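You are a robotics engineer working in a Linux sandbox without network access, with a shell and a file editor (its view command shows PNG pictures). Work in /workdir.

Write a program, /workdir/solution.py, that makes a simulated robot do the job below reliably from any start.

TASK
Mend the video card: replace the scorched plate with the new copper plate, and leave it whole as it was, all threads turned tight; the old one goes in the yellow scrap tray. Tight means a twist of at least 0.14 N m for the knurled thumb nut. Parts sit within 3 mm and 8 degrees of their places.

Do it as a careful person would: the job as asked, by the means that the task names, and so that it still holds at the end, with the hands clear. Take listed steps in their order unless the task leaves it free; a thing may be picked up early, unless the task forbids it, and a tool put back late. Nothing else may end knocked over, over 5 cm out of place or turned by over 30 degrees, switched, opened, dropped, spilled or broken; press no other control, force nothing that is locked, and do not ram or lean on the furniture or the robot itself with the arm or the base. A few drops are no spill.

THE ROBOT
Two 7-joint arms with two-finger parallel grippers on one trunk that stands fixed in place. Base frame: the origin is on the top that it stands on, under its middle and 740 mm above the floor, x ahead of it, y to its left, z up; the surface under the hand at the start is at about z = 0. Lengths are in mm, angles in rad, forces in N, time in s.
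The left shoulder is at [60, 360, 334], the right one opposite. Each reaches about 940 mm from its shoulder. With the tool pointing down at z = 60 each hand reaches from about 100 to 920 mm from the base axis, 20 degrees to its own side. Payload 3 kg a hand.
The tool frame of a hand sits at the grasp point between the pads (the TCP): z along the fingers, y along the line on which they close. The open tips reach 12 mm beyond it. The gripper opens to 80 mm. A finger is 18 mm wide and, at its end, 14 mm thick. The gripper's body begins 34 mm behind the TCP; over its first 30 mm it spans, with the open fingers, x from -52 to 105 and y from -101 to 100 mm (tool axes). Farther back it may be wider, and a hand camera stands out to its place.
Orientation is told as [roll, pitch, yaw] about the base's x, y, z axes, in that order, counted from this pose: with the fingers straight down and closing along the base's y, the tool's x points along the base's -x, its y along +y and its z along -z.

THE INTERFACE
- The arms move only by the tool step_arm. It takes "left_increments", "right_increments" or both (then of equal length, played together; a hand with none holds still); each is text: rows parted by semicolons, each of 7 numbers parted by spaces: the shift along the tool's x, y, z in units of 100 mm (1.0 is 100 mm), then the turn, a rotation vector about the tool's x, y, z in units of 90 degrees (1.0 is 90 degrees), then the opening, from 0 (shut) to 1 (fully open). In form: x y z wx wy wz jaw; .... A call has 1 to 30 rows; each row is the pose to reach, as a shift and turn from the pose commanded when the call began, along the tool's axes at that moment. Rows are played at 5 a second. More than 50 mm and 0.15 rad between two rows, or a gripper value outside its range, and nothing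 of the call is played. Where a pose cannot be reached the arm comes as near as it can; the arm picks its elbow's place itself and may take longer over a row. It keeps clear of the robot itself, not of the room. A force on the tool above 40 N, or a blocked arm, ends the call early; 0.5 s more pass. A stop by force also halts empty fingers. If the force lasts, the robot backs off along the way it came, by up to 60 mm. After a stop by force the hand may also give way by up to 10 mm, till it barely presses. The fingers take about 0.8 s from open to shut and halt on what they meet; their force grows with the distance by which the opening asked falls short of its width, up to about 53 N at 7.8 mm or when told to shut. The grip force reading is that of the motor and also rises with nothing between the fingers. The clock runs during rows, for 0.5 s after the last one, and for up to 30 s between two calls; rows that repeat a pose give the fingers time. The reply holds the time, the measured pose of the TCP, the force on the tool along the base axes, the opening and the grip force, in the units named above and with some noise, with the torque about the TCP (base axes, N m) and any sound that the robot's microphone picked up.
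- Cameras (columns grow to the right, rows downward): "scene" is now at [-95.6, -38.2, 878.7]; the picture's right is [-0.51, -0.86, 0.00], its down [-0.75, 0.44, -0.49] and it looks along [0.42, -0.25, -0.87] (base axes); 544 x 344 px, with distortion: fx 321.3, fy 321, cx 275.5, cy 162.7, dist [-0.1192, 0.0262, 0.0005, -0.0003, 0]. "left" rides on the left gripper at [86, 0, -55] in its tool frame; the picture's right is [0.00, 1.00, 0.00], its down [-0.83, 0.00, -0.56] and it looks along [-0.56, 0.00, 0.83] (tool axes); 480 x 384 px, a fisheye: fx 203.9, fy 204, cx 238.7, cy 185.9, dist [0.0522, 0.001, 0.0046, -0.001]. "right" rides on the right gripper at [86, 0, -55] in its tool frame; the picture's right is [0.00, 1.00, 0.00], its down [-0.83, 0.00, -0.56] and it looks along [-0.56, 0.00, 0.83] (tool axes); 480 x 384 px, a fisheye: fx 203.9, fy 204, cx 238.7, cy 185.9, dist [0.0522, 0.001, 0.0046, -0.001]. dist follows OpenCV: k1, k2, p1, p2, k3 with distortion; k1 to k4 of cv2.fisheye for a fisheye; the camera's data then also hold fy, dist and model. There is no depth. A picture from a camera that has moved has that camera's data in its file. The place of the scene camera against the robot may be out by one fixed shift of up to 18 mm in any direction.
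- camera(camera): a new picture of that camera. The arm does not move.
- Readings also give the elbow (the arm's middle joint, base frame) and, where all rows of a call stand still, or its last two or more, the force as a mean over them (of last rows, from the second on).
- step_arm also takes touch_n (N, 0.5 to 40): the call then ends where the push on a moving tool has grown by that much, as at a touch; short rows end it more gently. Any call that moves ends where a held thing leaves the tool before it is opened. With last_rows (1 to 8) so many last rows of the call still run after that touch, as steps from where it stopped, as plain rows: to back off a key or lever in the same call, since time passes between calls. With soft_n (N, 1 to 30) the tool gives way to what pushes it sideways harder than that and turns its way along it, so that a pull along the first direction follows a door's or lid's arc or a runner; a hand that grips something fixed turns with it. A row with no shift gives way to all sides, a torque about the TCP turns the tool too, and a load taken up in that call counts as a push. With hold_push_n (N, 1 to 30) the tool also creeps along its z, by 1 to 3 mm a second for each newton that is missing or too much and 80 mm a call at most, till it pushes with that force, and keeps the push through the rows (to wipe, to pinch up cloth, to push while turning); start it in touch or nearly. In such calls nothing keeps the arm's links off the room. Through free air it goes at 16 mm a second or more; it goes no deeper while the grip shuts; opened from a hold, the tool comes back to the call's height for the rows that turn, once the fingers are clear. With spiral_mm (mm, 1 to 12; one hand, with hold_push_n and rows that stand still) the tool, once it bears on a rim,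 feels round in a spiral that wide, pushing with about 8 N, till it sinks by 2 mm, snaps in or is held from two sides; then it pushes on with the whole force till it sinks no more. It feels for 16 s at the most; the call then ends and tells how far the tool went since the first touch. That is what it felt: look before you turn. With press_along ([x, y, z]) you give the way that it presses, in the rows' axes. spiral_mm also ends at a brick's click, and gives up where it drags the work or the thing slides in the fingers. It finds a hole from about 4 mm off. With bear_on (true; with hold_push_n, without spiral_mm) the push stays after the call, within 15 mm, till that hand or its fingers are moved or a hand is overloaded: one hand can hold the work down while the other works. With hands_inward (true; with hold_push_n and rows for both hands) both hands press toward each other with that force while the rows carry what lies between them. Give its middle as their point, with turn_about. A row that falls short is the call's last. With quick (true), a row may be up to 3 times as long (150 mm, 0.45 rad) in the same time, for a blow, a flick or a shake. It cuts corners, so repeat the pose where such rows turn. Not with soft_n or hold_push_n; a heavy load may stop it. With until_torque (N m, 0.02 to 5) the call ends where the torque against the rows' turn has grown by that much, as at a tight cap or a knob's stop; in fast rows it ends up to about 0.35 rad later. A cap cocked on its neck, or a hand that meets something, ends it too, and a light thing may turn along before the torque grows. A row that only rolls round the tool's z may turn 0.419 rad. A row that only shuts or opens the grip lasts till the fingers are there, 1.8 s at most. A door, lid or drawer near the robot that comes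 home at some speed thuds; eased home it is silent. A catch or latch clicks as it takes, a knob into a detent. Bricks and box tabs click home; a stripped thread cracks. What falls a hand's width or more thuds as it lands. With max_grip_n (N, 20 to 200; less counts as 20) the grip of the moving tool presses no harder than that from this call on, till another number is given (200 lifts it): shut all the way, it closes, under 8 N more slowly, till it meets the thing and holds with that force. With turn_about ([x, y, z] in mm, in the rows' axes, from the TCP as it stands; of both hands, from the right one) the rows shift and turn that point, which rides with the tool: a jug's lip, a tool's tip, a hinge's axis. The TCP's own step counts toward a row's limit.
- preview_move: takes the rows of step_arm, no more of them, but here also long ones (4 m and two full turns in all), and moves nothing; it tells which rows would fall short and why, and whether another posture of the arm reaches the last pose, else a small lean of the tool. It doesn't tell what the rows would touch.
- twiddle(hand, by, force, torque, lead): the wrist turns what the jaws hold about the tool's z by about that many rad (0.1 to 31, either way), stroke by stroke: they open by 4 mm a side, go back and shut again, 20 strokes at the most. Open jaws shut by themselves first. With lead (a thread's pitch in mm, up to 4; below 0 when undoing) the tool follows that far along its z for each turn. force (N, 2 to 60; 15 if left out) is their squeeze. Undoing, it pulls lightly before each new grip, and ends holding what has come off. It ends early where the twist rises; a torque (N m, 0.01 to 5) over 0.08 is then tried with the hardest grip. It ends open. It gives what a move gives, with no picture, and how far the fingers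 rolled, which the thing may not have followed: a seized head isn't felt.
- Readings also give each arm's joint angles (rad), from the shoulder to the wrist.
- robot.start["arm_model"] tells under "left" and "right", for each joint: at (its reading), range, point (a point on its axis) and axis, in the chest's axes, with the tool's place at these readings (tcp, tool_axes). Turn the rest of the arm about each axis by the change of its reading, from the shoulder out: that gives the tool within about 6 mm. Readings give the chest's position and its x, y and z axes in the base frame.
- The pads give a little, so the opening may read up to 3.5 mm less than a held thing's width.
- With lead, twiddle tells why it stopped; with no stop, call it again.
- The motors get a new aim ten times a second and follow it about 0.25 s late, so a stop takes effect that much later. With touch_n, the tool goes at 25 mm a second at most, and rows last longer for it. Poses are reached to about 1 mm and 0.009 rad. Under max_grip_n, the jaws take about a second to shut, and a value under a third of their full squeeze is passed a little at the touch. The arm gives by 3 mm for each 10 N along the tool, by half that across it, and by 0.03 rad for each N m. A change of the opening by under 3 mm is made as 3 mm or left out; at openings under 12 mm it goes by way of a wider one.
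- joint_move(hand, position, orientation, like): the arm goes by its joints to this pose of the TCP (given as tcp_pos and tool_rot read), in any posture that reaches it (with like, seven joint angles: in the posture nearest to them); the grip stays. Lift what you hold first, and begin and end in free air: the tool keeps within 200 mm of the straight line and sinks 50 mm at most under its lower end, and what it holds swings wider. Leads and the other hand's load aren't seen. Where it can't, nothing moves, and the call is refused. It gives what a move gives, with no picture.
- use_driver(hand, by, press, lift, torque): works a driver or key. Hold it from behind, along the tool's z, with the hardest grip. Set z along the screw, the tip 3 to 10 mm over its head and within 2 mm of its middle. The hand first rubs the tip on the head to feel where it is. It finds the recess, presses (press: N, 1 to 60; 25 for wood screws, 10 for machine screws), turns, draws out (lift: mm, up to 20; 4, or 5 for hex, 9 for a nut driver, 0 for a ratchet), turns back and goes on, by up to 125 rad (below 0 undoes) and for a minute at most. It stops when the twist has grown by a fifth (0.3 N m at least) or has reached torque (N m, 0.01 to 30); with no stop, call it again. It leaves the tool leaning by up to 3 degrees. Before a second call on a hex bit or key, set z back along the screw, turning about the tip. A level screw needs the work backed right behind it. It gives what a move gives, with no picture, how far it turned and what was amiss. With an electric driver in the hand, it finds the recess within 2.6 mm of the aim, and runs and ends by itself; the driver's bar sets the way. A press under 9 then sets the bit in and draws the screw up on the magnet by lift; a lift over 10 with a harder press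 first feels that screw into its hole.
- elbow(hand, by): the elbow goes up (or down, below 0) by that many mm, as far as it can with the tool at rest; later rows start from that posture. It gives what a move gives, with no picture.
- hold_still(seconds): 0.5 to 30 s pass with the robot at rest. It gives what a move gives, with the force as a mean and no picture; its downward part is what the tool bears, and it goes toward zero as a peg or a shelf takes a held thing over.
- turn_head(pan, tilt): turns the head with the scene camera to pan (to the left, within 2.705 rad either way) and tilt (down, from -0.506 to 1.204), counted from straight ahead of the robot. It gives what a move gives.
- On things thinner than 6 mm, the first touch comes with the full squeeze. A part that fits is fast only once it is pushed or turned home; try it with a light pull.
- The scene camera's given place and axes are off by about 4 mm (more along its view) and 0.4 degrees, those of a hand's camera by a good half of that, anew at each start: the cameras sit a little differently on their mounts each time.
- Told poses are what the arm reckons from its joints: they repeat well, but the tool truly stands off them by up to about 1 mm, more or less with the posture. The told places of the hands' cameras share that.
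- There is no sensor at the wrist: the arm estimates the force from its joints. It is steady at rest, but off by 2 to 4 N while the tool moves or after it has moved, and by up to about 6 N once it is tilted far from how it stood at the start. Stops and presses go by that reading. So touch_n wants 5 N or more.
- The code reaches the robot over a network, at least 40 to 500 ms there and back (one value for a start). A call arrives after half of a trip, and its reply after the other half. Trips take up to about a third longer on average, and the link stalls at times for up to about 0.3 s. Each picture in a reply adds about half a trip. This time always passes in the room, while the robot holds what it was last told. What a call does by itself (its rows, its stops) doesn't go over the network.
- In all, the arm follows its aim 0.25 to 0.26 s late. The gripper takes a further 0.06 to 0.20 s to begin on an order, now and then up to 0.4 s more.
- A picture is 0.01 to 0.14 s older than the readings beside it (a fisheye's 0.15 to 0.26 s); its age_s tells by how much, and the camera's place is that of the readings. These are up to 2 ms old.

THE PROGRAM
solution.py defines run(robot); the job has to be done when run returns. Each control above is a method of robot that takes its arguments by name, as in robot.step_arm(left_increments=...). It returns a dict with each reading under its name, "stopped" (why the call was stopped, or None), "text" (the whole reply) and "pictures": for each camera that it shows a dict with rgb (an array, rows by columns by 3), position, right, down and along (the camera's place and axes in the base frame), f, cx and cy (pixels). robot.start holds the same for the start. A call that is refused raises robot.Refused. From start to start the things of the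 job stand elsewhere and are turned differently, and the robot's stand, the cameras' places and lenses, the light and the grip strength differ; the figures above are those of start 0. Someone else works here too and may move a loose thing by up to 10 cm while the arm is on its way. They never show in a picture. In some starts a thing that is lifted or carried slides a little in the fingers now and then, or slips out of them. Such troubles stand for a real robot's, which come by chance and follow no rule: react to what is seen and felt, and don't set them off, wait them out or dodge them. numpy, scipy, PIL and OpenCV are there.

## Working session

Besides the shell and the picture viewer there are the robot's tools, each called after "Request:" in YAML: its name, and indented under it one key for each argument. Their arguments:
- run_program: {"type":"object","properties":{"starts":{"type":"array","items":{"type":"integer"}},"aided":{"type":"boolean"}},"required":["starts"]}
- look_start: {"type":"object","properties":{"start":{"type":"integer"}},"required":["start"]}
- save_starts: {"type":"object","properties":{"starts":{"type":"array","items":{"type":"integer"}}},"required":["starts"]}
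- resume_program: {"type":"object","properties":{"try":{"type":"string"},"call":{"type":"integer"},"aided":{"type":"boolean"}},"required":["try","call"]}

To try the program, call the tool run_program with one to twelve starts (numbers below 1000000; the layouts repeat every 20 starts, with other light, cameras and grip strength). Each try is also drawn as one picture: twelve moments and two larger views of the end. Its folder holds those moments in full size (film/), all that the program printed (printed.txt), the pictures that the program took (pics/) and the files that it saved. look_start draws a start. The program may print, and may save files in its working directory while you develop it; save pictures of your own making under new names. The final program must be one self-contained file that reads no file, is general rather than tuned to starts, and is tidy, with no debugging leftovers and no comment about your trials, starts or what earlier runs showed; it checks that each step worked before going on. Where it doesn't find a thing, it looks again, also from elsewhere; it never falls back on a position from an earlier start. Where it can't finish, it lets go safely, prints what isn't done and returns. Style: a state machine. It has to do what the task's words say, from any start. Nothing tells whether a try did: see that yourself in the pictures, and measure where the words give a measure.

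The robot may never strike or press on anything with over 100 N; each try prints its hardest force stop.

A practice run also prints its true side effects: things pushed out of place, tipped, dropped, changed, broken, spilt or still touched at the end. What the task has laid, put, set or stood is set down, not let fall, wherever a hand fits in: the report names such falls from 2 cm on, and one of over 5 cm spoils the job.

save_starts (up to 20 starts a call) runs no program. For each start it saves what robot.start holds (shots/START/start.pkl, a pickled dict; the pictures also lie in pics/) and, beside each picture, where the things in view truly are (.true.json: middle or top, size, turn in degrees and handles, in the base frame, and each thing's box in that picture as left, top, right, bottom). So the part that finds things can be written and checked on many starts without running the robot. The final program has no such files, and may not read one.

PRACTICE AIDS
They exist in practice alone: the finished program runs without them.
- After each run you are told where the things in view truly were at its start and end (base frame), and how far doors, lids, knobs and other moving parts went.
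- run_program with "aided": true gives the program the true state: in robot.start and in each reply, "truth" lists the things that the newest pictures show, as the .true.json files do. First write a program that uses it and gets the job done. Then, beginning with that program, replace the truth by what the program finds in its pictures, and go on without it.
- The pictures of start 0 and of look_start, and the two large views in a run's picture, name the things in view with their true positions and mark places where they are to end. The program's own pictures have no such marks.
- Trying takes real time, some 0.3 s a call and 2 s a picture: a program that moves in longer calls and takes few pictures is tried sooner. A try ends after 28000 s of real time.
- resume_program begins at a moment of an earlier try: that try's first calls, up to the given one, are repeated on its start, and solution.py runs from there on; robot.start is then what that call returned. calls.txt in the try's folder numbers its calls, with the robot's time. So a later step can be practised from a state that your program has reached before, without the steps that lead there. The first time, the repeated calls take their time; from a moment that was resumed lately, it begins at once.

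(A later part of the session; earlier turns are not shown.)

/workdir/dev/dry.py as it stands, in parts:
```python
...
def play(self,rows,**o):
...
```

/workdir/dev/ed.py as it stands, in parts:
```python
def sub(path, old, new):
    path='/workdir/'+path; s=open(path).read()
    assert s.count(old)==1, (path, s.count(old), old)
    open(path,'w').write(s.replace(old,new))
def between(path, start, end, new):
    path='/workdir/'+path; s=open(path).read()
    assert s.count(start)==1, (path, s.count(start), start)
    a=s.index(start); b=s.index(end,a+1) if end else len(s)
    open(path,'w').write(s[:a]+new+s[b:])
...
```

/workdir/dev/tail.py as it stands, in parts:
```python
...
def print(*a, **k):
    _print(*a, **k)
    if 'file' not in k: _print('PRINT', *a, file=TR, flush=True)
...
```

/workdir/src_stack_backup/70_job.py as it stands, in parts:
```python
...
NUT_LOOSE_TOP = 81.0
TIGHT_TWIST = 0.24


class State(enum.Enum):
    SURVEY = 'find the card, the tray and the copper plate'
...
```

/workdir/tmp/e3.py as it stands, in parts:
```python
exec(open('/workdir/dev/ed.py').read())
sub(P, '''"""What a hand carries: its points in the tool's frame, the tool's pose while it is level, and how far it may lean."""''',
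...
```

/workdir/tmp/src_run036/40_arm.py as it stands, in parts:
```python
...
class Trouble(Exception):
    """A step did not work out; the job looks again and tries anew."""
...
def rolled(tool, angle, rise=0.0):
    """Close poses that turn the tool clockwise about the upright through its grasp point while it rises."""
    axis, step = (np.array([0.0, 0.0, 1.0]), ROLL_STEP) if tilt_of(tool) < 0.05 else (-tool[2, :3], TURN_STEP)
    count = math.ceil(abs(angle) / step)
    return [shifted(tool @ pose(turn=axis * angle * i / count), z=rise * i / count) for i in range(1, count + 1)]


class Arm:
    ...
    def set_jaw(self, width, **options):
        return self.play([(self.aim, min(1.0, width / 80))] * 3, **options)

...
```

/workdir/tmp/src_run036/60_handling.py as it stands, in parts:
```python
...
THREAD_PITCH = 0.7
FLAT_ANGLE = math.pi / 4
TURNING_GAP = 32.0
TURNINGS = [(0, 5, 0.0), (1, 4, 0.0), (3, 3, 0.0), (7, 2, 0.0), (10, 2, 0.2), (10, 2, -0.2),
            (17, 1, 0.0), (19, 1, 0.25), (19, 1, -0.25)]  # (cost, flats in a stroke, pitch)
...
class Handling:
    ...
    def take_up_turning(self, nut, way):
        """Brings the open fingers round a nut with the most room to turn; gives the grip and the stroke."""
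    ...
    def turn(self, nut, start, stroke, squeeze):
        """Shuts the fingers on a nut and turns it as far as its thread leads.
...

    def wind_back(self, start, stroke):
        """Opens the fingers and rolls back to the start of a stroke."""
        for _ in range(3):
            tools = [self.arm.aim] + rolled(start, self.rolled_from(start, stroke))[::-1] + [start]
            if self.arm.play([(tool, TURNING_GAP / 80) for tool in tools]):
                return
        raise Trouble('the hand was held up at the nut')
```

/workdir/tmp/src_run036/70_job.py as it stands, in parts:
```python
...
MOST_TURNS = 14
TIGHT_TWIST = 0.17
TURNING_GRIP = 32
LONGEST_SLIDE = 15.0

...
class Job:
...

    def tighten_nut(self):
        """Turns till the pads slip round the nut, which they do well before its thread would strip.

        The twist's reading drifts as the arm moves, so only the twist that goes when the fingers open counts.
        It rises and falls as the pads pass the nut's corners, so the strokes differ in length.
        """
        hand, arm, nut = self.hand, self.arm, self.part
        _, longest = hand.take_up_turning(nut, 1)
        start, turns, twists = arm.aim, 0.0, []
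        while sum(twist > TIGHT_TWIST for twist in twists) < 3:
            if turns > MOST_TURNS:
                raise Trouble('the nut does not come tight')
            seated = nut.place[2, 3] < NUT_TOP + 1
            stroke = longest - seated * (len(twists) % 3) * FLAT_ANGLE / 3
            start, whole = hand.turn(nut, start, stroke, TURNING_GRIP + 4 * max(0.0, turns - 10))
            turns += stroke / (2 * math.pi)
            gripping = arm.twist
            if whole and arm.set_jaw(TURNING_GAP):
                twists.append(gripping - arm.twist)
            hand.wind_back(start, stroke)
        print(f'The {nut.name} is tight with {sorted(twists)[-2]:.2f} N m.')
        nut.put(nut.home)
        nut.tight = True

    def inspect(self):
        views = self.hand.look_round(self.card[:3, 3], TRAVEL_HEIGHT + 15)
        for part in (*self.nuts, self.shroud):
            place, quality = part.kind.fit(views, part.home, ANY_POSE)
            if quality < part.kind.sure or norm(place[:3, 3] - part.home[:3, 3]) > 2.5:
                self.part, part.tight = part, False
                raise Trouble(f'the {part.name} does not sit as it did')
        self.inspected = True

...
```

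```bash
cd /workdir && sed -n 428,590p runs/036_start122/trace.txt | sed -E 's/\{[^}]*\}//; s/\[ *-?[0-9.]+ +-?[0-9.]+ +-?[0-9.]+ +-?[0-9.]+ +-?[0-9.]+ +-?[0-9.]+ +-?[0-9.]+ *\]//' | cut -c1-130 | awk 'NR<45 || NR>74' | head -130
```

```text
== TIGHTEN_NUT second nut right t811
  plans 123 6.9s  slack 9.0
   #357 t820 r joint_move  [247.2, -195.1, 114.4] [0.002, 0.002, 0.52] F [1.4, -1.1, -0.9] Mz 0.06 w 38.4  dev 0.03 stops so far: 
   #359 t821 r rows3  [247.2, -195.1, 114.4] [0.0, 0.002, 0.52] F [1.5, -1.0, -1.0] Mz 0.06 w 38.4   stops so far: 1, the hardest 
   #360 picture 40 nut [245.0, -194.0, 68.0] y52.0 t0; nut [259.0, -673.0, 12.0] y-45.0 t0
  fit NUT 1 [ 246.17 -195.01   81.      0.     -0.    179.72] q1.00 moved [ 0.85 -0.32 -0.    0.   -0.    0.  ]
   #361 t822 r rows1  [246.2, -195.5, 102.8] [0.002, 0.002, 0.52] F [1.6, -1.2, 1.6] Mz 0.01 w 38.4   stops so far: 1, the hardest
   #362 t825 r rows11  [247.2, -195.2, 73.2] [0.0, 0.002, 0.52] F [2.2, -0.3, 1.8] Mz 0.17 w 38.4   stops so far: 1, the hardest a
   #363 t830 r rows12  [243.8, -193.9, 72.6] [0.002, -0.005, 2.878] F [-9.9, 5.8, 1.0] Mz -0.11 w 18.5   stops so far: 1, the hard
   #364 t832 r rows3  [243.8, -193.9, 72.5] [0.002, -0.005, 2.878] F [2.4, -0.4, 1.2] Mz -0.09 w 32.5   stops so far: 1, the harde
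   #365 t835 r rows12  [246.5, -194.9, 72.0] [0.004, 0.004, 0.527] F [1.1, -0.6, 1.6] Mz -0.02 w 32.5   stops so far: 1, the harde
   #366 t838 r rows12  [244.2, -193.9, 72.1] [0.002, -0.002, 2.871] F [-10.4, 1.9, 4.4] Mz 0.09 w 18.5   stops so far: 1, the hard
   #367 t840 r rows3  [244.1, -193.9, 72.1] [0.002, -0.002, 2.871] F [1.7, -0.7, 1.4] Mz -0.12 w 32.5   stops so far: 1, the harde
   #368 t843 r rows12  [245.9, -195.0, 72.2] [0.002, 0.0, 0.529] F [2.7, -1.3, 1.6] Mz 0.03 w 32.5   stops so far: 1, the hardest 
   #369 t847 r rows12  [244.4, -194.3, 71.5] [0.002, 0.0, 2.864] F [-8.0, 1.8, 1.5] Mz 0.1 w 18.5   stops so far: 1, the hardest a
   #370 t849 r rows3  [244.4, -194.3, 71.5] [0.002, 0.0, 2.866] F [-0.5, 0.3, 1.4] Mz -0.07 w 32.5   stops so far: 1, the hardest 
   #371 t852 r rows12  [244.9, -194.4, 71.5] [0.002, 0.0, 0.525] F [0.2, -1.0, 0.2] Mz -0.19 w 32.5   stops so far: 1, the hardest
   #372 t856 r rows12  [244.8, -194.4, 71.1] [0.002, 0.0, 2.871] F [-0.1, -0.4, 0.1] Mz 0.13 w 18.5   stops so far: 1, the hardest
   #373 t858 r rows3  [244.8, -194.4, 71.1] [0.002, 0.0, 2.871] F [0.4, -0.3, 0.2] Mz 0.16 w 32.5   stops so far: 1, the hardest a
   #374 t861 r rows12  [244.9, -193.9, 71.1] [0.002, 0.0, 0.522] F [0.1, -1.2, 0.2] Mz -0.19 w 32.5   stops so far: 1, the hardest
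   #375 t864 r rows12  [244.9, -194.0, 70.7] [0.0, -0.002, 2.871] F [-0.1, 2.3, -0.3] Mz -0.05 w 18.5   stops so far: 1, the harde
   #376 t866 r rows3  [244.9, -194.0, 70.6] [0.0, -0.002, 2.873] F [0.4, 1.2, 0.8] Mz -0.04 w 32.5   stops so far: 1, the hardest 
   #377 t869 r rows12  [244.9, -193.5, 70.4] [-0.003, 0.002, 0.522] F [2.4, -0.4, 1.5] Mz -0.1 w 32.5   stops so far: 1, the harde
   #378 t873 r rows12  [245.2, -194.1, 70.3] [0.0, -0.002, 2.869] F [2.0, -0.8, 0.3] Mz -0.05 w 18.5   stops so far: 1, the hardes
   #379 t874 r rows3  [245.2, -194.1, 70.3] [0.002, -0.002, 2.871] F [0.4, -1.7, 1.2] Mz 0.08 w 32.5   stops so far: 1, the hardes
   #380 t878 r rows12  [245.3, -193.7, 70.2] [0.004, 0.0, 0.525] F [0.1, -0.9, 0.5] Mz 0.01 w 32.5   stops so far: 1, the hardest 
   #381 t881 r rows12  [245.0, -194.3, 69.7] [0.001, -0.003, 2.875] F [0.9, -2.7, 4.0] Mz 0.12 w 18.5   stops so far: 1, the harde
   #382 t883 r rows3  [245.2, -194.1, 70.7] [0.0, -0.001, 2.873] F [2.3, -0.5, 0.1] Mz -0.13 w 32.5   stops so far: 1, the hardest
   #383 t886 r rows12  [245.3, -194.1, 69.9] [0.002, -0.003, 0.525] F [-0.1, -1.0, -0.8] Mz -0.09 w 32.5   stops so far: 1, the ha
   #384 t890 r rows12  [245.0, -194.2, 69.5] [0.0, -0.004, 2.876] F [1.7, -0.8, -0.5] Mz -0.08 w 18.5   stops so far: 1, the harde
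   #385 t891 r rows3  [245.0, -194.2, 69.5] [0.0, -0.004, 2.878] F [1.9, -0.4, -0.4] Mz -0.05 w 32.5   stops so far: 1, the hardes
   #386 t894 r rows12  [245.4, -193.9, 70.0] [0.0, 0.002, 0.527] F [1.7, -0.1, 1.0] Mz -0.08 w 32.5   stops so far: 1, the hardest
   #387 t898 r rows12  [244.9, -194.1, 69.5] [0.002, -0.002, 2.873] F [1.2, -3.5, 9.3] Mz 0.07 w 18.5   stops so far: 1, the harde
   #388 t900 r rows3  [244.9, -194.1, 69.5] [0.002, -0.002, 2.876] F [1.3, -1.9, 0.1] Mz -0.02 w 32.5   stops so far: 1, the harde
   #389 t904 r rows12  [245.2, -193.6, 69.6] [0.003, 0.002, 0.529] F [0.4, -1.2, 3.1] Mz -0.17 w 32.5   stops so far: 1, the harde
   #390 t908 r rows12  [244.8, -194.1, 69.5] [0.006, -0.002, 2.875] F [2.0, 0.3, 1.4] Mz -0.02 w 20.1   stops so far: 1, the harde
   #391 t909 r rows3  [244.8, -194.2, 69.4] [0.0, 0.005, 2.873] F [2.2, -0.1, 1.2] Mz 0.01 w 32.0   stops so far: 1, the hardest a
   #392 t912 r rows12  [244.7, -194.1, 69.0] [0.004, 0.0, 0.52] F [1.4, -1.4, 0.2] Mz 0.0 w 32.0   stops so far: 1, the hardest at
   #393 t917 r rows12  [243.3, -194.3, 68.9] [0.002, 0.0, 3.137] F [-3.9, 0.7, 1.3] Mz 0.04 w 18.7   stops so far: 1, the hardest 
   #394 t918 r rows3  [244.5, -194.5, 68.7] [0.002, 0.002, 3.138] F [3.2, -1.1, 1.0] Mz -0.25 w 31.6   stops so far: 1, the hardes
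   #395 t921 r rows12  [244.1, -193.9, 69.0] [0.0, -0.002, 0.527] F [1.4, -0.5, 1.6] Mz -0.04 w 31.6   stops so far: 1, the hardes
PRINT The second nut is tight with 0.25 N m.
== SET_NUT first nut right t921
   #396 t923 r rows3  [244.1, -193.6, 115.3] [-0.002, -0.004, 0.522] F [1.3, 0.1, 0.5] Mz 0.06 w 31.6   stops so far: 1, the harde
  fit NUT 1 [ 246.34 -367.32   81.      0.      0.     -0.28] q0.97 moved [ 0.16  0.02 -0.    0.   -0.    0.  ]
== TIGHTEN_NUT first nut right t970
  plans 170 0.8s  slack 6.0
   #421 t973 r joint_move  [250.9, -366.1, 114.6] [0.003, -0.157, -2.494] F [2.0, 0.5, 0.5] Mz -0.09 w 38.4  dev 0.01 stops so far
   #422 t974 r joint_move  [251.5, -367.7, 115.1] [0.001, -0.202, -2.361] F [1.6, -0.2, 0.7] Mz -0.13 w 38.4  dev 0.02 stops so fa
   #424 t976 r rows3  [253.3, -367.9, 116.5] [0.001, -0.202, -2.363] F [1.8, -1.0, 0.5] Mz -0.12 w 38.4   stops so far: 1, the har
   #425 picture 45 nut [245.0, -194.0, 64.0] y-21.0 t0; nut [245.0, -366.0, 68.0] y-83.0 t0
  fit NUT 1 [ 246.34 -367.49   81.      0.      0.     -0.28] q0.94 moved [ 0.17 -0.16 -0.    0.   -0.    0.  ]
   #426 t977 r rows1  [245.9, -367.2, 104.8] [0.001, -0.202, -2.365] F [2.4, -0.7, 2.6] Mz -0.09 w 38.4   stops so far: 1, the har
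   #427 t980 r rows11  [246.2, -367.7, 74.5] [0.001, -0.202, -2.363] F [3.2, 0.1, 3.3] Mz -0.08 w 38.4   stops so far: 1, the hard
   #428 t985 r rows14  [244.5, -365.6, 74.3] [0.003, -0.206, 2.355] F [-2.4, 6.8, 2.2] Mz -0.06 w 19.6   stops so far: 1, the hard
   #429 t987 r rows3  [244.5, -365.6, 74.2] [0.002, -0.204, 2.357] F [1.4, 1.6, 1.2] Mz 0.02 w 31.6   stops so far: 1, the hardest
   #430 t990 r rows14  [245.2, -366.8, 74.1] [-0.002, -0.201, -2.361] F [2.6, 0.7, 1.0] Mz -0.21 w 31.6   stops so far: 1, the har
   #431 t994 r rows14  [244.6, -366.0, 73.8] [0.003, -0.202, 2.349] F [-3.0, 2.9, 1.6] Mz -0.09 w 19.6   stops so far: 1, the hard
   #432 t996 r rows3  [244.5, -365.9, 73.8] [0.002, -0.202, 2.349] F [0.7, 1.2, 0.8] Mz -0.09 w 32.5   stops so far: 1, the hardes
   #433 t1000 r rows14  [245.4, -366.9, 74.3] [-0.003, -0.197, -2.358] F [1.4, -0.9, -0.1] Mz -0.26 w 32.5   stops so far: 1, the 
   #434 t1004 r rows14  [244.5, -366.1, 73.9] [0.0, -0.202, 2.347] F [0.8, 7.0, 1.2] Mz 0.06 w 19.4   stops so far: 1, the hardest
   #435 t1006 r rows3  [244.5, -366.0, 73.9] [0.0, -0.2, 2.346] F [1.8, -0.3, 0.8] Mz 0.07 w 32.3   stops so far: 1, the hardest a
   #436 t1010 r rows14  [244.3, -366.5, 74.0] [0.004, -0.2, -2.358] F [-0.1, -0.3, 0.2] Mz -0.09 w 32.3   stops so far: 1, the har
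   #437 t1014 r rows14  [244.5, -366.1, 73.8] [0.002, -0.199, 2.346] F [0.2, 3.1, 1.3] Mz 0.02 w 19.4   stops so far: 1, the harde
   #438 t1015 r rows3  [244.5, -366.0, 73.7] [0.002, -0.199, 2.344] F [1.7, -1.6, 1.1] Mz 0.05 w 32.3   stops so far: 1, the harde
   #439 t1019 r rows14  [244.0, -366.5, 73.7] [-0.002, -0.197, -2.36] F [2.8, -0.7, 1.2] Mz -0.18 w 32.3   stops so far: 1, the ha
   #440 t1023 r rows14  [244.4, -366.0, 73.5] [0.0, -0.201, 2.347] F [-0.4, 4.1, 0.5] Mz -0.05 w 19.0   stops so far: 1, the harde
   #441 t1025 r rows3  [244.4, -365.9, 73.5] [0.0, -0.201, 2.344] F [0.5, -0.7, 0.6] Mz -0.13 w 32.1   stops so far: 1, the hardes
   #442 t1028 r rows14  [243.8, -366.1, 73.1] [0.004, -0.199, -2.362] F [2.4, -0.5, 1.9] Mz -0.17 w 32.1   stops so far: 1, the ha
   #443 t1032 r rows14  [244.7, -366.1, 72.9] [0.004, -0.197, 2.353] F [1.8, 1.4, 1.7] Mz -0.14 w 18.9   stops so far: 1, the hard
   #444 t1034 r rows3  [244.7, -366.1, 72.9] [0.004, -0.197, 2.353] F [0.7, -0.3, 1.7] Mz -0.14 w 32.0   stops so far: 1, the hard
   #445 t1038 r rows14  [244.3, -366.2, 73.4] [-0.002, -0.197, -2.359] F [1.7, -0.1, 2.1] Mz -0.18 w 32.0   stops so far: 1, the h
   #446 t1042 r rows14  [244.7, -366.1, 73.0] [-0.002, -0.199, 2.349] F [2.3, 0.2, 1.3] Mz -0.13 w 18.5   stops so far: 1, the har
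   #447 t1043 r rows3  [244.7, -366.1, 73.0] [-0.002, -0.199, 2.351] F [1.4, -0.7, 1.1] Mz -0.11 w 31.6   stops so far: 1, the har
   #448 t1047 r rows14  [244.2, -366.5, 72.7] [-0.005, -0.199, -2.356] F [1.9, -1.5, 1.1] Mz -0.07 w 31.6   stops so far: 1, the h
   #449 t1051 r rows14  [244.6, -366.0, 72.5] [-0.002, -0.199, 2.35] F [1.6, 0.3, 2.5] Mz 0.02 w 18.5   stops so far: 1, the harde
   #450 t1052 r rows3  [244.7, -366.0, 72.5] [-0.002, -0.198, 2.35] F [1.2, 0.0, 2.6] Mz 0.04 w 32.5   stops so far: 1, the hardes
   #451 t1056 r rows14  [244.4, -366.5, 73.1] [0.002, -0.201, -2.36] F [3.3, -0.8, 0.6] Mz -0.16 w 32.5   stops so far: 1, the har
   #452 t1060 r rows14  [244.6, -365.8, 73.0] [0.0, -0.201, 2.349] F [2.0, 0.1, 1.2] Mz -0.09 w 18.5   stops so far: 1, the hardes
   #453 t1062 r rows3  [244.6, -365.8, 73.0] [0.0, -0.201, 2.349] F [1.0, -1.4, 1.0] Mz -0.06 w 32.5   stops so far: 1, the hardes
   #454 t1065 r rows14  [244.5, -366.2, 72.6] [0.002, -0.197, -2.36] F [1.3, -0.4, -0.5] Mz -0.25 w 32.5   stops so far: 1, the ha
   #455 t1069 r rows14  [244.7, -366.1, 72.4] [0.0, -0.197, 2.351] F [1.3, -0.7, 0.5] Mz -0.1 w 18.5   stops so far: 1, the hardes
   #456 t1071 r rows3  [244.0, -366.3, 72.3] [0.0, -0.197, 2.353] F [1.3, -0.1, -0.2] Mz -0.02 w 32.5   stops so far: 1, the harde
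   #457 t1074 r rows14  [243.9, -366.6, 72.7] [-0.005, -0.2, -2.353] F [2.0, 0.5, 1.7] Mz -0.08 w 32.5   stops so far: 1, the hard
   #458 t1079 r rows14  [244.4, -365.8, 72.6] [0.0, -0.201, 2.348] F [1.7, 0.7, 0.9] Mz 0.03 w 18.5   stops so far: 1, the hardest
   #459 t1080 r rows3  [244.9, -366.6, 72.6] [0.0, -0.201, 2.349] F [0.5, 0.7, 0.9] Mz 0.09 w 32.5   stops so far: 1, the hardest 
   #460 t1084 r rows14  [243.9, -366.5, 72.0] [-0.005, -0.2, -2.36] F [1.8, 0.2, 1.2] Mz -0.14 w 32.5   stops so far: 1, the harde
   #461 t1088 r rows14  [244.3, -365.5, 71.8] [0.0, -0.202, 2.349] F [0.5, 2.1, 4.5] Mz 0.2 w 18.5   stops so far: 1, the hardest 
   #462 t1090 r rows3  [244.3, -365.5, 71.7] [0.0, -0.202, 2.353] F [1.2, -1.2, 0.8] Mz -0.04 w 32.5   stops so far: 1, the hardes
   #463 t1094 r rows14  [244.6, -366.4, 72.6] [-0.004, -0.199, -2.354] F [2.2, 0.0, 1.4] Mz -0.21 w 32.5   stops so far: 1, the ha
   #464 t1098 r rows14  [244.5, -366.2, 71.9] [0.0, -0.199, 2.349] F [1.4, 0.6, 1.1] Mz -0.1 w 18.5   stops so far: 1, the hardest
   #465 t1100 r rows3  [243.7, -366.5, 72.2] [0.0, -0.199, 2.353] F [2.5, 0.2, 0.7] Mz 0.0 w 32.5   stops so far: 1, the hardest a
   #466 t1103 r rows14  [243.7, -366.2, 72.2] [0.003, -0.199, -2.359] F [1.2, -0.7, -0.2] Mz -0.08 w 32.5   stops so far: 1, the h
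   #467 t1107 r rows14  [244.3, -365.7, 71.8] [0.0, -0.201, 2.351] F [5.0, 2.1, 5.0] Mz 0.06 w 18.5   stops so far: 1, the hardest
   #468 t1109 r rows3  [244.4, -365.6, 71.8] [0.0, -0.199, 2.353] F [0.9, 0.6, 0.4] Mz -0.01 w 32.5   stops so far: 1, the hardest
   #469 t1113 r rows14  [243.7, -365.8, 71.3] [-0.003, -0.197, -2.356] F [1.7, -0.9, 1.4] Mz -0.17 w 32.5   stops so far: 1, the h
   #470 t1117 r rows14  [244.4, -365.7, 71.7] [-0.002, -0.197, 2.351] F [4.6, 3.0, 1.3] Mz 0.2 w 18.5   stops so far: 1, the harde
   #471 t1119 r rows3  [244.4, -365.6, 71.6] [0.0, -0.196, 2.353] F [1.4, -0.1, 0.3] Mz -0.14 w 32.5   stops so far: 1, the hardes
   #472 t1122 r rows14  [243.8, -366.4, 71.7] [-0.004, -0.201, -2.362] F [2.3, -0.9, 1.0] Mz -0.16 w 32.5   stops so far: 1, the h
   #473 t1126 r rows14  [244.2, -365.6, 71.6] [0.0, -0.203, 2.349] F [1.6, 6.1, 3.3] Mz -0.16 w 18.5   stops so far: 1, the hardes
   #474 t1128 r rows3  [244.2, -365.5, 71.6] [0.0, -0.203, 2.348] F [2.4, -1.1, -0.2] Mz -0.07 w 32.5   stops so far: 1, the harde
   #475 t1132 r rows14  [243.8, -366.0, 71.4] [-0.002, -0.197, -2.356] F [1.6, -0.4, 0.8] Mz -0.04 w 32.5   stops so far: 1, the h
   #476 t1136 r rows14  [244.1, -365.7, 71.4] [0.0, -0.199, 2.349] F [4.8, 2.2, 6.3] Mz 0.03 w 18.5   stops so far: 1, the hardest
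   #477 t1138 r rows3  [244.1, -365.7, 71.4] [0.002, -0.198, 2.349] F [0.6, 0.5, 0.3] Mz 0.27 w 32.5   stops so far: 1, the hardes
   #478 t1142 r rows14  [243.7, -366.1, 71.1] [-0.002, -0.197, -2.361] F [1.7, 0.6, 0.7] Mz 0.04 w 32.5   stops so far: 1, the har
   #479 t1146 r rows14  [244.5, -365.9, 70.8] [-0.002, -0.196, 2.351] F [3.1, 1.5, 4.4] Mz 0.04 w 18.5   stops so far: 1, the hard
   #480 t1148 r rows3  [244.5, -365.9, 70.7] [0.0, -0.196, 2.351] F [1.9, -0.6, 0.8] Mz 0.1 w 32.5   stops so far: 1, the hardest 
   #481 t1151 r rows14  [243.7, -366.6, 71.0] [-0.002, -0.199, -2.36] F [1.3, 0.2, 0.7] Mz -0.21 w 32.5   stops so far: 1, the har
   #482 t1156 r rows14  [244.1, -365.4, 71.0] [0.002, -0.204, 2.347] F [3.2, 3.5, 1.6] Mz -0.16 w 18.5   stops so far: 1, the hard
   #483 t1158 r rows3  [244.1, -365.3, 70.9] [0.002, -0.204, 2.349] F [1.9, 0.3, 1.6] Mz 0.05 w 32.5   stops so far: 1, the hardes
   #484 t1161 r rows14  [243.1, -366.4, 70.5] [-0.004, -0.197, -2.354] F [1.9, -0.3, 1.6] Mz -0.21 w 32.5   stops so far: 1, the h
   #485 t1165 r rows14  [243.9, -365.1, 70.5] [0.0, -0.199, 2.351] F [2.7, 5.6, 1.7] Mz -0.18 w 18.5   stops so far: 1, the hardes
   #486 t1167 r rows3  [243.9, -365.0, 70.5] [0.0, -0.201, 2.351] F [0.3, -0.5, 0.2] Mz 0.08 w 32.5   stops so far: 1, the hardest
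   #487 t1170 r rows14  [242.9, -365.9, 71.1] [0.002, -0.203, -2.36] F [1.9, -0.9, -0.6] Mz -0.16 w 32.5   stops so far: 1, the ha
   #488 t1174 r rows14  [244.4, -365.5, 71.0] [0.002, -0.204, 2.349] F [6.2, 1.3, 0.5] Mz 0.07 w 18.5   stops so far: 1, the harde
   #489 t1177 r rows3  [244.4, -365.5, 70.9] [0.002, -0.204, 2.349] F [2.1, -0.7, 0.4] Mz -0.07 w 31.5   stops so far: 1, the hard
   #490 t1180 r rows14  [243.2, -366.3, 70.8] [0.0, -0.199, -2.356] F [1.6, -0.4, -0.6] Mz -0.18 w 31.5   stops so far: 1, the har
   #491 t1185 r rows14  [244.7, -365.9, 71.5] [0.002, -0.199, 2.346] F [4.5, 0.9, 5.1] Mz 0.15 w 19.2   stops so far: 1, the harde
   #492 t1186 r rows3  [244.7, -365.9, 71.5] [0.002, -0.199, 2.342] F [1.3, 0.0, 1.0] Mz 0.06 w 32.1   stops so far: 1, the hardes
   #493 t1190 r rows14  [243.4, -366.0, 70.1] [-0.004, -0.197, -2.361] F [1.2, -1.3, 2.0] Mz -0.18 w 32.1   stops so far: 1, the h
   #494 t1194 r rows14  [243.5, -364.8, 70.5] [0.002, -0.201, 2.354] F [0.0, 5.3, -0.1] Mz 0.15 w 19.9   stops so far: 1, the hard
   #495 t1196 r rows3  [243.5, -366.2, 70.2] [0.004, -0.202, 2.351] F [1.5, 1.2, 0.0] Mz 0.15 w 32.0   stops so far: 1, the hardes
   #496 t1199 r rows14  [243.2, -365.5, 69.6] [-0.003, -0.197, -2.358] F [1.5, -0.5, 1.5] Mz -0.05 w 32.0   stops so far: 1, the h
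   #497 t1203 r rows10  [242.0, -365.2, 70.3] [0.004, -0.202, 2.869] F [-1.8, 1.8, 0.3] Mz -0.08 w 18.9   stops so far: 1, the har
   #498 t1205 r rows3  [241.9, -365.2, 70.2] [0.003, -0.203, 2.866] F [1.9, 1.3, 0.6] Mz -0.17 w 31.8   stops so far: 1, the harde
   #499 t1208 r rows10  [243.0, -366.0, 70.6] [0.004, -0.199, -2.358] F [1.7, -1.6, 0.7] Mz -0.25 w 31.8   stops so far: 1, the ha
   #500 t1212 r rows14  [243.2, -364.7, 71.3] [-0.002, -0.197, 2.354] F [3.7, 6.8, 9.0] Mz 0.22 w 19.6   stops so far: 1, the hard
   #501 t1214 r rows3  [243.2, -364.6, 71.3] [0.0, -0.197, 2.353] F [0.1, 0.2, -0.2] Mz 0.04 w 32.5   stops so far: 1, the hardest
   #502 t1218 r rows14  [242.3, -365.4, 70.6] [0.0, -0.199, -2.36] F [1.7, -0.7, -0.1] Mz -0.11 w 32.5   stops so far: 1, the hard
PRINT The first nut is tight with 0.24 N m.
```

```bash
cd /workdir && cat > solution.py <<'EOF'
import numpy as np, math
def run(robot):
    J = 32 / 80
    def roll(a, jaw, n=2, **k):
        m = max(1, math.ceil(abs(a) / 0.4))
        rows = ['0 0 0 0 0 %.5f %.3f' % (a * i / m / (math.pi / 2), jaw) for i in range(1, m + 1)]
        r = robot.step_arm(right_increments='; '.join(rows + rows[-1:] * (n - 1)), **k)
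        extra = [l for l in r['text'].split('\n') if not l.startswith(('left', 'right', 'chest', 'head', 'clock', 'stops so'))]
        if extra: print('   ', extra)
        return r
    def nut():
        T = robot.camera(camera='right')['truth']
        T = T if isinstance(T, list) else T['things']
        return [(t['centre'], t['yaw']) for t in T if 'nut' in t['name'] and t['centre'][2] > 40]
    print(nut())
    for grip in (24, 24, 32, 32, 32, 36, 40, 40, 46, 200, 200, 200):
        r = roll(0, 0, 3, max_grip_n=grip); W, M = [r['right_grip_width']], [r['right_moment'][2]]
        for i in range(11):
            r = roll(0.14, 0, 1, max_grip_n=grip); W.append(r['right_grip_width']); M.append(r['right_moment'][2])
        g = r['right_grip_force']
        base = roll(0, J, 3)['right_moment'][2]
        roll(-0.14 * 11, J)
        d = np.diff(W); c = d > 0.15
        print(grip, g, 'W', ' '.join('%.1f' % w for w in W), '| M', ' '.join('%d' % round(100 * m) for m in M), '| base', base, 'climb %.1f' % d[c].sum(), 'twist %.2f' % (np.mean(np.array(M[1:])[c]) - base if c.any() else 0), nut())
EOF
```

```text
(no output)
```

Request:
resume_program:
  try: "036_start122"
  call: 395
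  aided: true

```text
start 122: the program ran to its end; ended at 1125 s after 181 calls; force stops 0; side effects: none; picture: runs/038_start122/film.png
truly, at the start (base frame, mm): copper plate middle [218.0, -487.0, 16.0], turned -87.0 degrees; wide heat sink middle [245.0, -280.0, 30.0], turned -90.0 degrees; card fan middle [245.0, -247.0, 42.0], turned -90.0 degrees; card fan middle [245.0, -313.0, 42.0], turned -90.0 degrees; fan shroud middle [245.0, -280.0, 37.0], turned -90.0 degrees; knurled thumb nut middle [245.0, -194.0, 64.0], turned -90.0 degrees; knurled thumb nut middle [245.0, -366.0, 64.0], turned -90.0 degrees; yellow scrap tray top [366.0, -568.0, 4.0], turned 90.0 degrees; video card leaflet middle [576.0, -216.0, 133.0], turned -107.0 degrees; yellow scrap tray middle [366.0, -568.0, 12.0], turned -90.0 degrees; plate holder middle [219.0, -526.0, 7.0], turned -87.0 degrees
truly, at the end (base frame, mm): wide heat sink middle [245.0, -280.0, 30.0], turned -90.0 degrees; card fan middle [245.0, -248.0, 42.0], turned -90.0 degrees; card fan middle [245.0, -313.0, 42.0], turned -90.0 degrees; fan shroud middle [244.0, -281.0, 38.0], turned -90.0 degrees; knurled thumb nut middle [245.0, -194.0, 64.0], turned -72.0 degrees; video card leaflet middle [576.0, -216.0, 133.0], turned -107.0 degrees; green keycap middle [235.0, 190.0, 6.0], turned -4.0 degrees; red keycap middle [285.0, 189.0, 6.0], turned -94.0 degrees; yellow scrap tray middle [366.0, -568.0, 12.0], turned -90.0 degrees; white keycap middle [339.0, 192.0, 6.0], turned -83.0 degrees; orange keycap middle [287.0, 242.0, 6.0], turned -4.0 degrees; purple keycap middle [232.0, 245.0, 6.0], turned -90.0 degrees; yellow keycap middle [341.0, 241.0, 6.0], turned -84.0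 degrees
[([245.0, -194.0, 64.0], -21.0)]
24 25.3 W 19.9 20.1 19.7 18.9 18.9 19.6 19.9 20.1 19.6 18.9 19.0 19.6 | M 17 10 14 5 26 27 -15 32 4 11 16 3 | base -0.2 climb 2.0 twist 0.31 [([245.0, -194.0, 64.0], -24.0)]
24 25.1 W 19.7 20.1 19.9 19.4 18.5 19.2 19.7 20.1 19.7 19.2 18.5 19.4 | M -4 -8 29 -3 -2 1 17 11 -5 0 6 39 | base 0.13 climb 2.9 twist -0.01 [([245.0, -194.0, 64.0], -28.0)]
32 24.5 W 19.6 19.9 20.1 19.7 18.9 18.9 19.6 19.9 20.1 19.6 18.9 19.0 | M 35 28 -18 0 -13 21 23 -14 19 -4 -3 8 | base -0.04 climb 1.7 twist 0.12 [([245.0, -194.0, 64.0], -31.0)]
32 23.6 W 19.2 19.7 20.1 19.9 19.4 18.5 19.4 19.7 20.1 19.7 19.2 18.5 | M -13 22 9 22 -2 1 35 13 7 10 -2 12 | base -0.09 climb 2.5 twist 0.26 [([245.0, -194.0, 64.0], -35.0)]
32 26.2 W 18.9 19.6 19.9 20.1 19.6 18.9 19.0 19.6 20.1 19.9 19.6 18.5 | M 12 43 0 4 -13 -20 46 37 9 20 -5 -14 | base -0.07 climb 2.3 twist 0.26 [([245.0, -194.0, 64.0], -37.0)]
36 39.1 W 18.5 19.2 19.7 20.1 19.9 19.4 18.5 19.2 19.7 20.1 19.9 19.4 | M 15 47 37 37 -12 12 9 63 15 16 29 18 | base 0.02 climb 3.2 twist 0.34 [([245.0, -194.0, 64.0], -43.0)]
40 44.1 W 19.0 18.5 19.4 19.7 20.1 19.7 19.0 18.5 19.4 19.7 20.1 19.7 | M -2 37 32 48 35 3 33 70 47 38 50 46 | base -0.09 climb 3.2 twist 0.51 [([245.0, -194.0, 64.0], -50.0)]
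40 43.2 W 19.6 19.0 18.7 19.4 19.9 20.1 19.7 18.9 18.7 19.6 19.9 20.1 | M 5 -42 59 44 19 54 33 8 51 66 37 35 | base -0.13 climb 2.8 twist 0.56 [([245.0, -194.0, 64.0], -55.0)]
46 44.9 W 19.9 19.6 18.5 19.0 19.6 20.1 19.9 19.4 18.5 19.0 19.7 20.1 | M 19 20 18 35 31 43 2 0 6 64 52 51 | base 0.11 climb 3.2 twist 0.35 [([245.0, -194.0, 64.0], -59.0)]
200 44.0 W 20.1 19.7 19.2 18.5 19.4 19.7 20.1 19.7 19.0 18.5 19.4 19.7 | M -8 6 25 44 46 40 41 1 1 54 67 50 | base 0.07 climb 2.8 twist 0.42 [([245.0, -194.0, 64.0], -64.0)]
200 43.6 W 19.9 19.9 19.6 18.9 18.9 19.6 19.9 19.9 19.6 18.7 19.0 19.6 | M 13 24 18 -20 78 37 52 22 2 11 58 58 | base -0.09 climb 1.9 twist 0.60 [([245.0, -194.0, 64.0], -68.0)]
200 43.6 W 19.7 20.1 19.9 19.4 18.5 19.2 19.7 20.1 19.7 19.0 18.5 19.4 | M 17 43 6 9 -12 67 57 21 36 15 67 41 | base -0.02 climb 2.9 twist 0.48 [([245.0, -194.0, 64.0], -72.0)]
```

```bash
cd /workdir && python3 - <<'EOF'
exec(open('/workdir/dev/ed.py').read())
between(J, "    def tighten_nut(self):", "    def inspect(self):", '''    def tighten_nut(self):
        """Runs a nut down its thread and on, till it stands fast against a twist that is enough.

        The pads slip round the nut well before its thread would strip.
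        """
        hand, nut = self.hand, self.part
        _, stroke = hand.take_up_turning(nut, 1)
        start, squeeze = self.arm.aim, TURNING_GRIP
        for _ in np.arange(0, MOST_TURNS, stroke / (2 * math.pi)):
            start, _ = hand.turn(nut, start, stroke, squeeze)
            hand.wind_back(start, stroke)
            if nut.place[2, 3] < NUT_TOP + 0.1:
                twist = hand.twist_withstood(start, min(stroke, 2 * FLAT_ANGLE), squeeze)
                if twist > TIGHT_TWIST:
                    print(f'The {nut.name} is tight with {twist:.2f} N m.')
                    nut.put(nut.home)
                    nut.tight = True
                    return
                squeeze = min(squeeze + 4, HARDEST_TURNING_GRIP)
        raise Trouble('the nut does not come tight')

''')
sub(J, "TIGHT_TWIST = 0.17\nTURNING_GRIP = 32\n", "TIGHT_TWIST = 0.2\nTURNING_GRIP = 32\nHARDEST_TURNING_GRIP = 40\n")
sub(H, "FLAT_ANGLE = math.pi / 4\n", "FLAT_ANGLE = math.pi / 4\nCORNER_CLIMB = 0.8\n")
sub(H, "    def wind_back(self, start, stroke):", '''    def twist_withstood(self, start, stroke, squeeze):
        """Makes a stroke in small steps; gives the twist that the nut stands fast against, or 0 if it turns along.

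        A nut that stands fast spreads the fingers as the pads climb its corners, and there the twist is greatest.
        Its reading is noisy and drifts, so it is a mean, counted from the reading with open fingers.
        """
        arm, widths, twists = self.arm, [], []
        angles = np.linspace(0, stroke, 1 + math.ceil(stroke / TURN_STEP))[1:]
        for tools in [[start] * 3] + [rolled(start, angle)[-1:] for angle in angles]:
            if not arm.play([(tool, 0.0) for tool in tools], max_grip_n=squeeze):
                break
            widths.append(arm.width)
            twists.append(arm.twist)
        arm.set_jaw(TURNING_GAP)
        spread, twists = np.diff(widths), np.array(twists[1:]) - arm.twist
        self.wind_back(start, stroke)
        climbing = spread > 0.15
        return twists[climbing].mean() if spread[climbing].sum() > CORNER_CLIMB else 0.0

    def wind_back(self, start, stroke):''')
EOF
cat dev/ed.py; sed -n '/def tighten_nut/,/def work_round/p' src/70_job.py; cat dev/build.sh; cat dev/dry.py | head -70
```

```text
def sub(path, old, new):
    path='/workdir/'+path; s=open(path).read()
    assert s.count(old)==1, (path, s.count(old), old)
    open(path,'w').write(s.replace(old,new))
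def between(path, start, end, new):
    path='/workdir/'+path; s=open(path).read()
    assert s.count(start)==1, (path, s.count(start), start)
    a=s.index(start); b=s.index(end,a+1) if end else len(s)
    open(path,'w').write(s[:a]+new+s[b:])
K,P,A,V,T,H,J=('src/'+n+'.py' for n in ('20_kinematics','30_planner','40_arm','50_vision','55_things','60_handling','70_job'))
    def tighten_nut(self):
        """Runs a nut down its thread and on, till it stands fast against a twist that is enough.

        The pads slip round the nut well before its thread would strip.
        """
        hand, nut = self.hand, self.part
        _, stroke = hand.take_up_turning(nut, 1)
        start, squeeze = self.arm.aim, TURNING_GRIP
        for _ in np.arange(0, MOST_TURNS, stroke / (2 * math.pi)):
            start, _ = hand.turn(nut, start, stroke, squeeze)
            hand.wind_back(start, stroke)
            if nut.place[2, 3] < NUT_TOP + 0.1:
                twist = hand.twist_withstood(start, min(stroke, 2 * FLAT_ANGLE), squeeze)
                if twist > TIGHT_TWIST:
                    print(f'The {nut.name} is tight with {twist:.2f} N m.')
                    nut.put(nut.home)
                    nut.tight = True
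                    return
                squeeze = min(squeeze + 4, HARDEST_TURNING_GRIP)
        raise Trouble('the nut does not come tight')

    def inspect(self):
        views = self.hand.look_round(self.card[:3, 3], TRAVEL_HEIGHT + 15)
        for part in (*self.nuts, self.shroud):
            place, quality = part.kind.fit(views, part.home, ANY_POSE)
            if quality < part.kind.sure or norm(place[:3, 3] - part.home[:3, 3]) > 2.5:
                self.part, part.tight = part, False
                raise Trouble(f'the {part.name} does not sit as it did')
        self.inspected = True

    def work_round(self, part):
#!/bin/bash
# build.sh dev|final [extra files]
cd /workdir; mode=$1; shift
if [ $mode = final ]; then cat src/*.py > solution.py; else cat src/*.py dev/tail.py "$@" > solution.py; fi
python3 -m py_compile solution.py && wc -l solution.py
"""Offline dry run of the planning for a layout."""
exec(open('/workdir/dev/t12.py').read().split("if __name__")[0])
import inspect,os
class Bot:
    class Refused(Exception): pass
    def __init__(s,i): s.start=pickle.load(open(f'/workdir/shots/{i}/start.pkl','rb'))
OUT=[]; SWITCH=[True]
def say(*a): OUT.append(' '.join(str(x) for x in a))
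def fam(q): return ('F+' if q[4]>1.7 else 'F-' if q[4]<-1.7 else 'n')
def play(self,rows,**o):
    tools=densify([self.tool]+[t for t,_ in rows],30,0.3)
    c=follow(self.hand,[self.joints],tools)[0]
    self.minslack=min(getattr(self,'minslack',99),self.room.slack(self.hand,c).min())
    if np.isnan(c[-1]).any():
        k=np.isnan(c[:,0]).argmax(); say('SHORT',[f.function for f in inspect.stack()[1:5]],'%d/%d'%(k,len(c)),tools[k][:3,3].round(),c[k-1] if k else self.joints)
        if k: self.joints=self.room.joints[self.hand]=c[k-1]; self.tool=tools[k-1]
        self.aim=self.tool.copy(); return False
    self.joints=self.room.joints[self.hand]=c[-1]; self.aim,self.jaw=rows[-1]; self.tool=self.aim.copy(); self.stopped=None
    return True
def hop(self,q):
    self.joints=self.room.joints[self.hand]=q; self.aim=tool_pose(self.hand,q); self.tool=self.aim.copy(); self.hops=getattr(self,'hops',0)+1; return True
Arm.play,Arm.hop,Arm.can_follow,Arm.look=play,hop,(lambda s,p:True),(lambda s:None)
Kind.fit=lambda s,v,p,*a,**k:(p,1.0)
Handling.holds=lambda s:True
Handling.slide=lambda s:0.0
def set_down(s,t): s.arm.move(t@inv(s.held)); s.release()
def insert(s,t,*a): s.arm.move(t@inv(s.held)); return True
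Handling.set_down,Handling.insert=set_down,insert
_lifts=Handling.lifts
def lifts(s,*a): say('HIGH'); return _lifts(s,*a)
Handling.lifts=lifts
def make(i,force=None):
    room,card,L=room_for(i); job=Job(Bot(i)); R=job.room
    def colour(views,c,points):
        p=carry(inv(card),points); m=(p[...,0]>-310)|(p[...,1]<-75); m&=(p[...,1]>-340)&(p[...,1]<400)&(p[...,0]<440)
        for f in [Box(level(10, y, 80), (210, 190, 80)) for y in (-360, 360)]: m&=f.ground_distance(points)>0
        m&=np.min([s.ground_distance(points) for s in room.tall[:1]+[Box(card,(262,86,1)),Box(tray,(104,104,1)),Box(L['copper plate']@level(39,0),(150,70,1))]],0)>0
        m&=norm(points[...,:2],axis=-1)>55
        return m[None]*1.0
    globals()['colour_at']=colour
    tray=card@level(288,121,24)
    def survey():
        for arm in job.arms.values(): arm.rise(345)
        job.use(min(SIDE,key=lambda h:norm(card[:3,3]-shoulder(h))))
        job.hand.look_round(card[:3,3],OVERVIEW_HEIGHT)
        R.tall=room.tall; job.tray.begin_at(tray); job.new_plate.begin_at(shifted(at_height(L['copper plate'],19),*eval(os.environ.get('PL','0,0')))); job.note_card(card)
        R.low['holder']=Box(at_height(L['copper plate'],13)@level(39,0),(150,70,13),((0,0,-8,150,70,5),(-39,0,0,24,24,13),(39,0,0,24,24,13)))
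        e={h:round(job.ease(h),1) for h in SIDE}; best=force or max(SIDE,key=e.get); say(e)
        if best!=job.arm.hand: job.use(best); job.hand.look_round(card[:3,3],OVERVIEW_HEIGHT)
        say('low views',len(job.hand.look_round(card[:3,3],TRAVEL_HEIGHT+5)))
        job.surveyed=True
    def undo():
        g,s=job.hand.take_up_turning(job.part,-1); say('stroke %.1f tilt %.2f'%(s,tilt_of(g))); a=job.arm; a.play([(t,0) for t in rolled(a.aim,s,9)])
        job.part.put(a.tool@inv(g)); job.hand.take_hold(job.part,g)
    def tighten():
        g,s=job.hand.take_up_turning(job.part,1); say('stroke %.1f tilt %.2f'%(s,tilt_of(g))); job.part.put(job.part.home); job.part.tight=True
    job.survey,job.undo_nut,job.tighten_nut=survey,undo,tighten
    return job,card
def dry(i,force=None,until=None,verbose=True):
    job,card=make(i,force); state=State.SURVEY; short=[]; failed=None
    while state is not State.DONE and state is not until:
        t0=time.time(); OUT.clear(); part=job.part; name=state.name+(str(job.nuts.index(part)) if 'NUT' in state.name else '')
        for a in job.arms.values(): a.hops=0; a.minslack=99
        try: getattr(job,state.name.lower())(); state,job.part=job.next_step()
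        except Trouble as e:
            print(i,job.arm.hand,name,part and part.name,'TROUBLE',e,*OUT,'%.0fs'%(time.time()-t0),flush=True)
            job.step=state; job.troubles.append((state,part))
            if job.troubles.count((state,part))>(2 if SWITCH[0] else 0) or job.hand.carried is not None: break
            for a in job.arms.values(): a.calibrated=True
            job.work_round(part); short.append('<'+job.arm.hand+'>'); continue
```

```bash
cd /workdir && export OMP_NUM_THREADS=1 && dev/build.sh dev && timeout 500 python3 dev/dry.py 7 2>&1 | tail -5 | cut -c1-250
```

```text
2313 solution.py
7 left DONE n/12/15/2s n/2/17/3s n/0/34/4s F+/5/9/11s F+/0/9/0s n/3/15/3s n/3/17/2s n/4/19/4s n/2/19/2s n/3/18/1s n/3/21/1s F+/3/20/4s F+/2/19/7s n/6/18/2s n/1/35/3s n/7/19/0s
```

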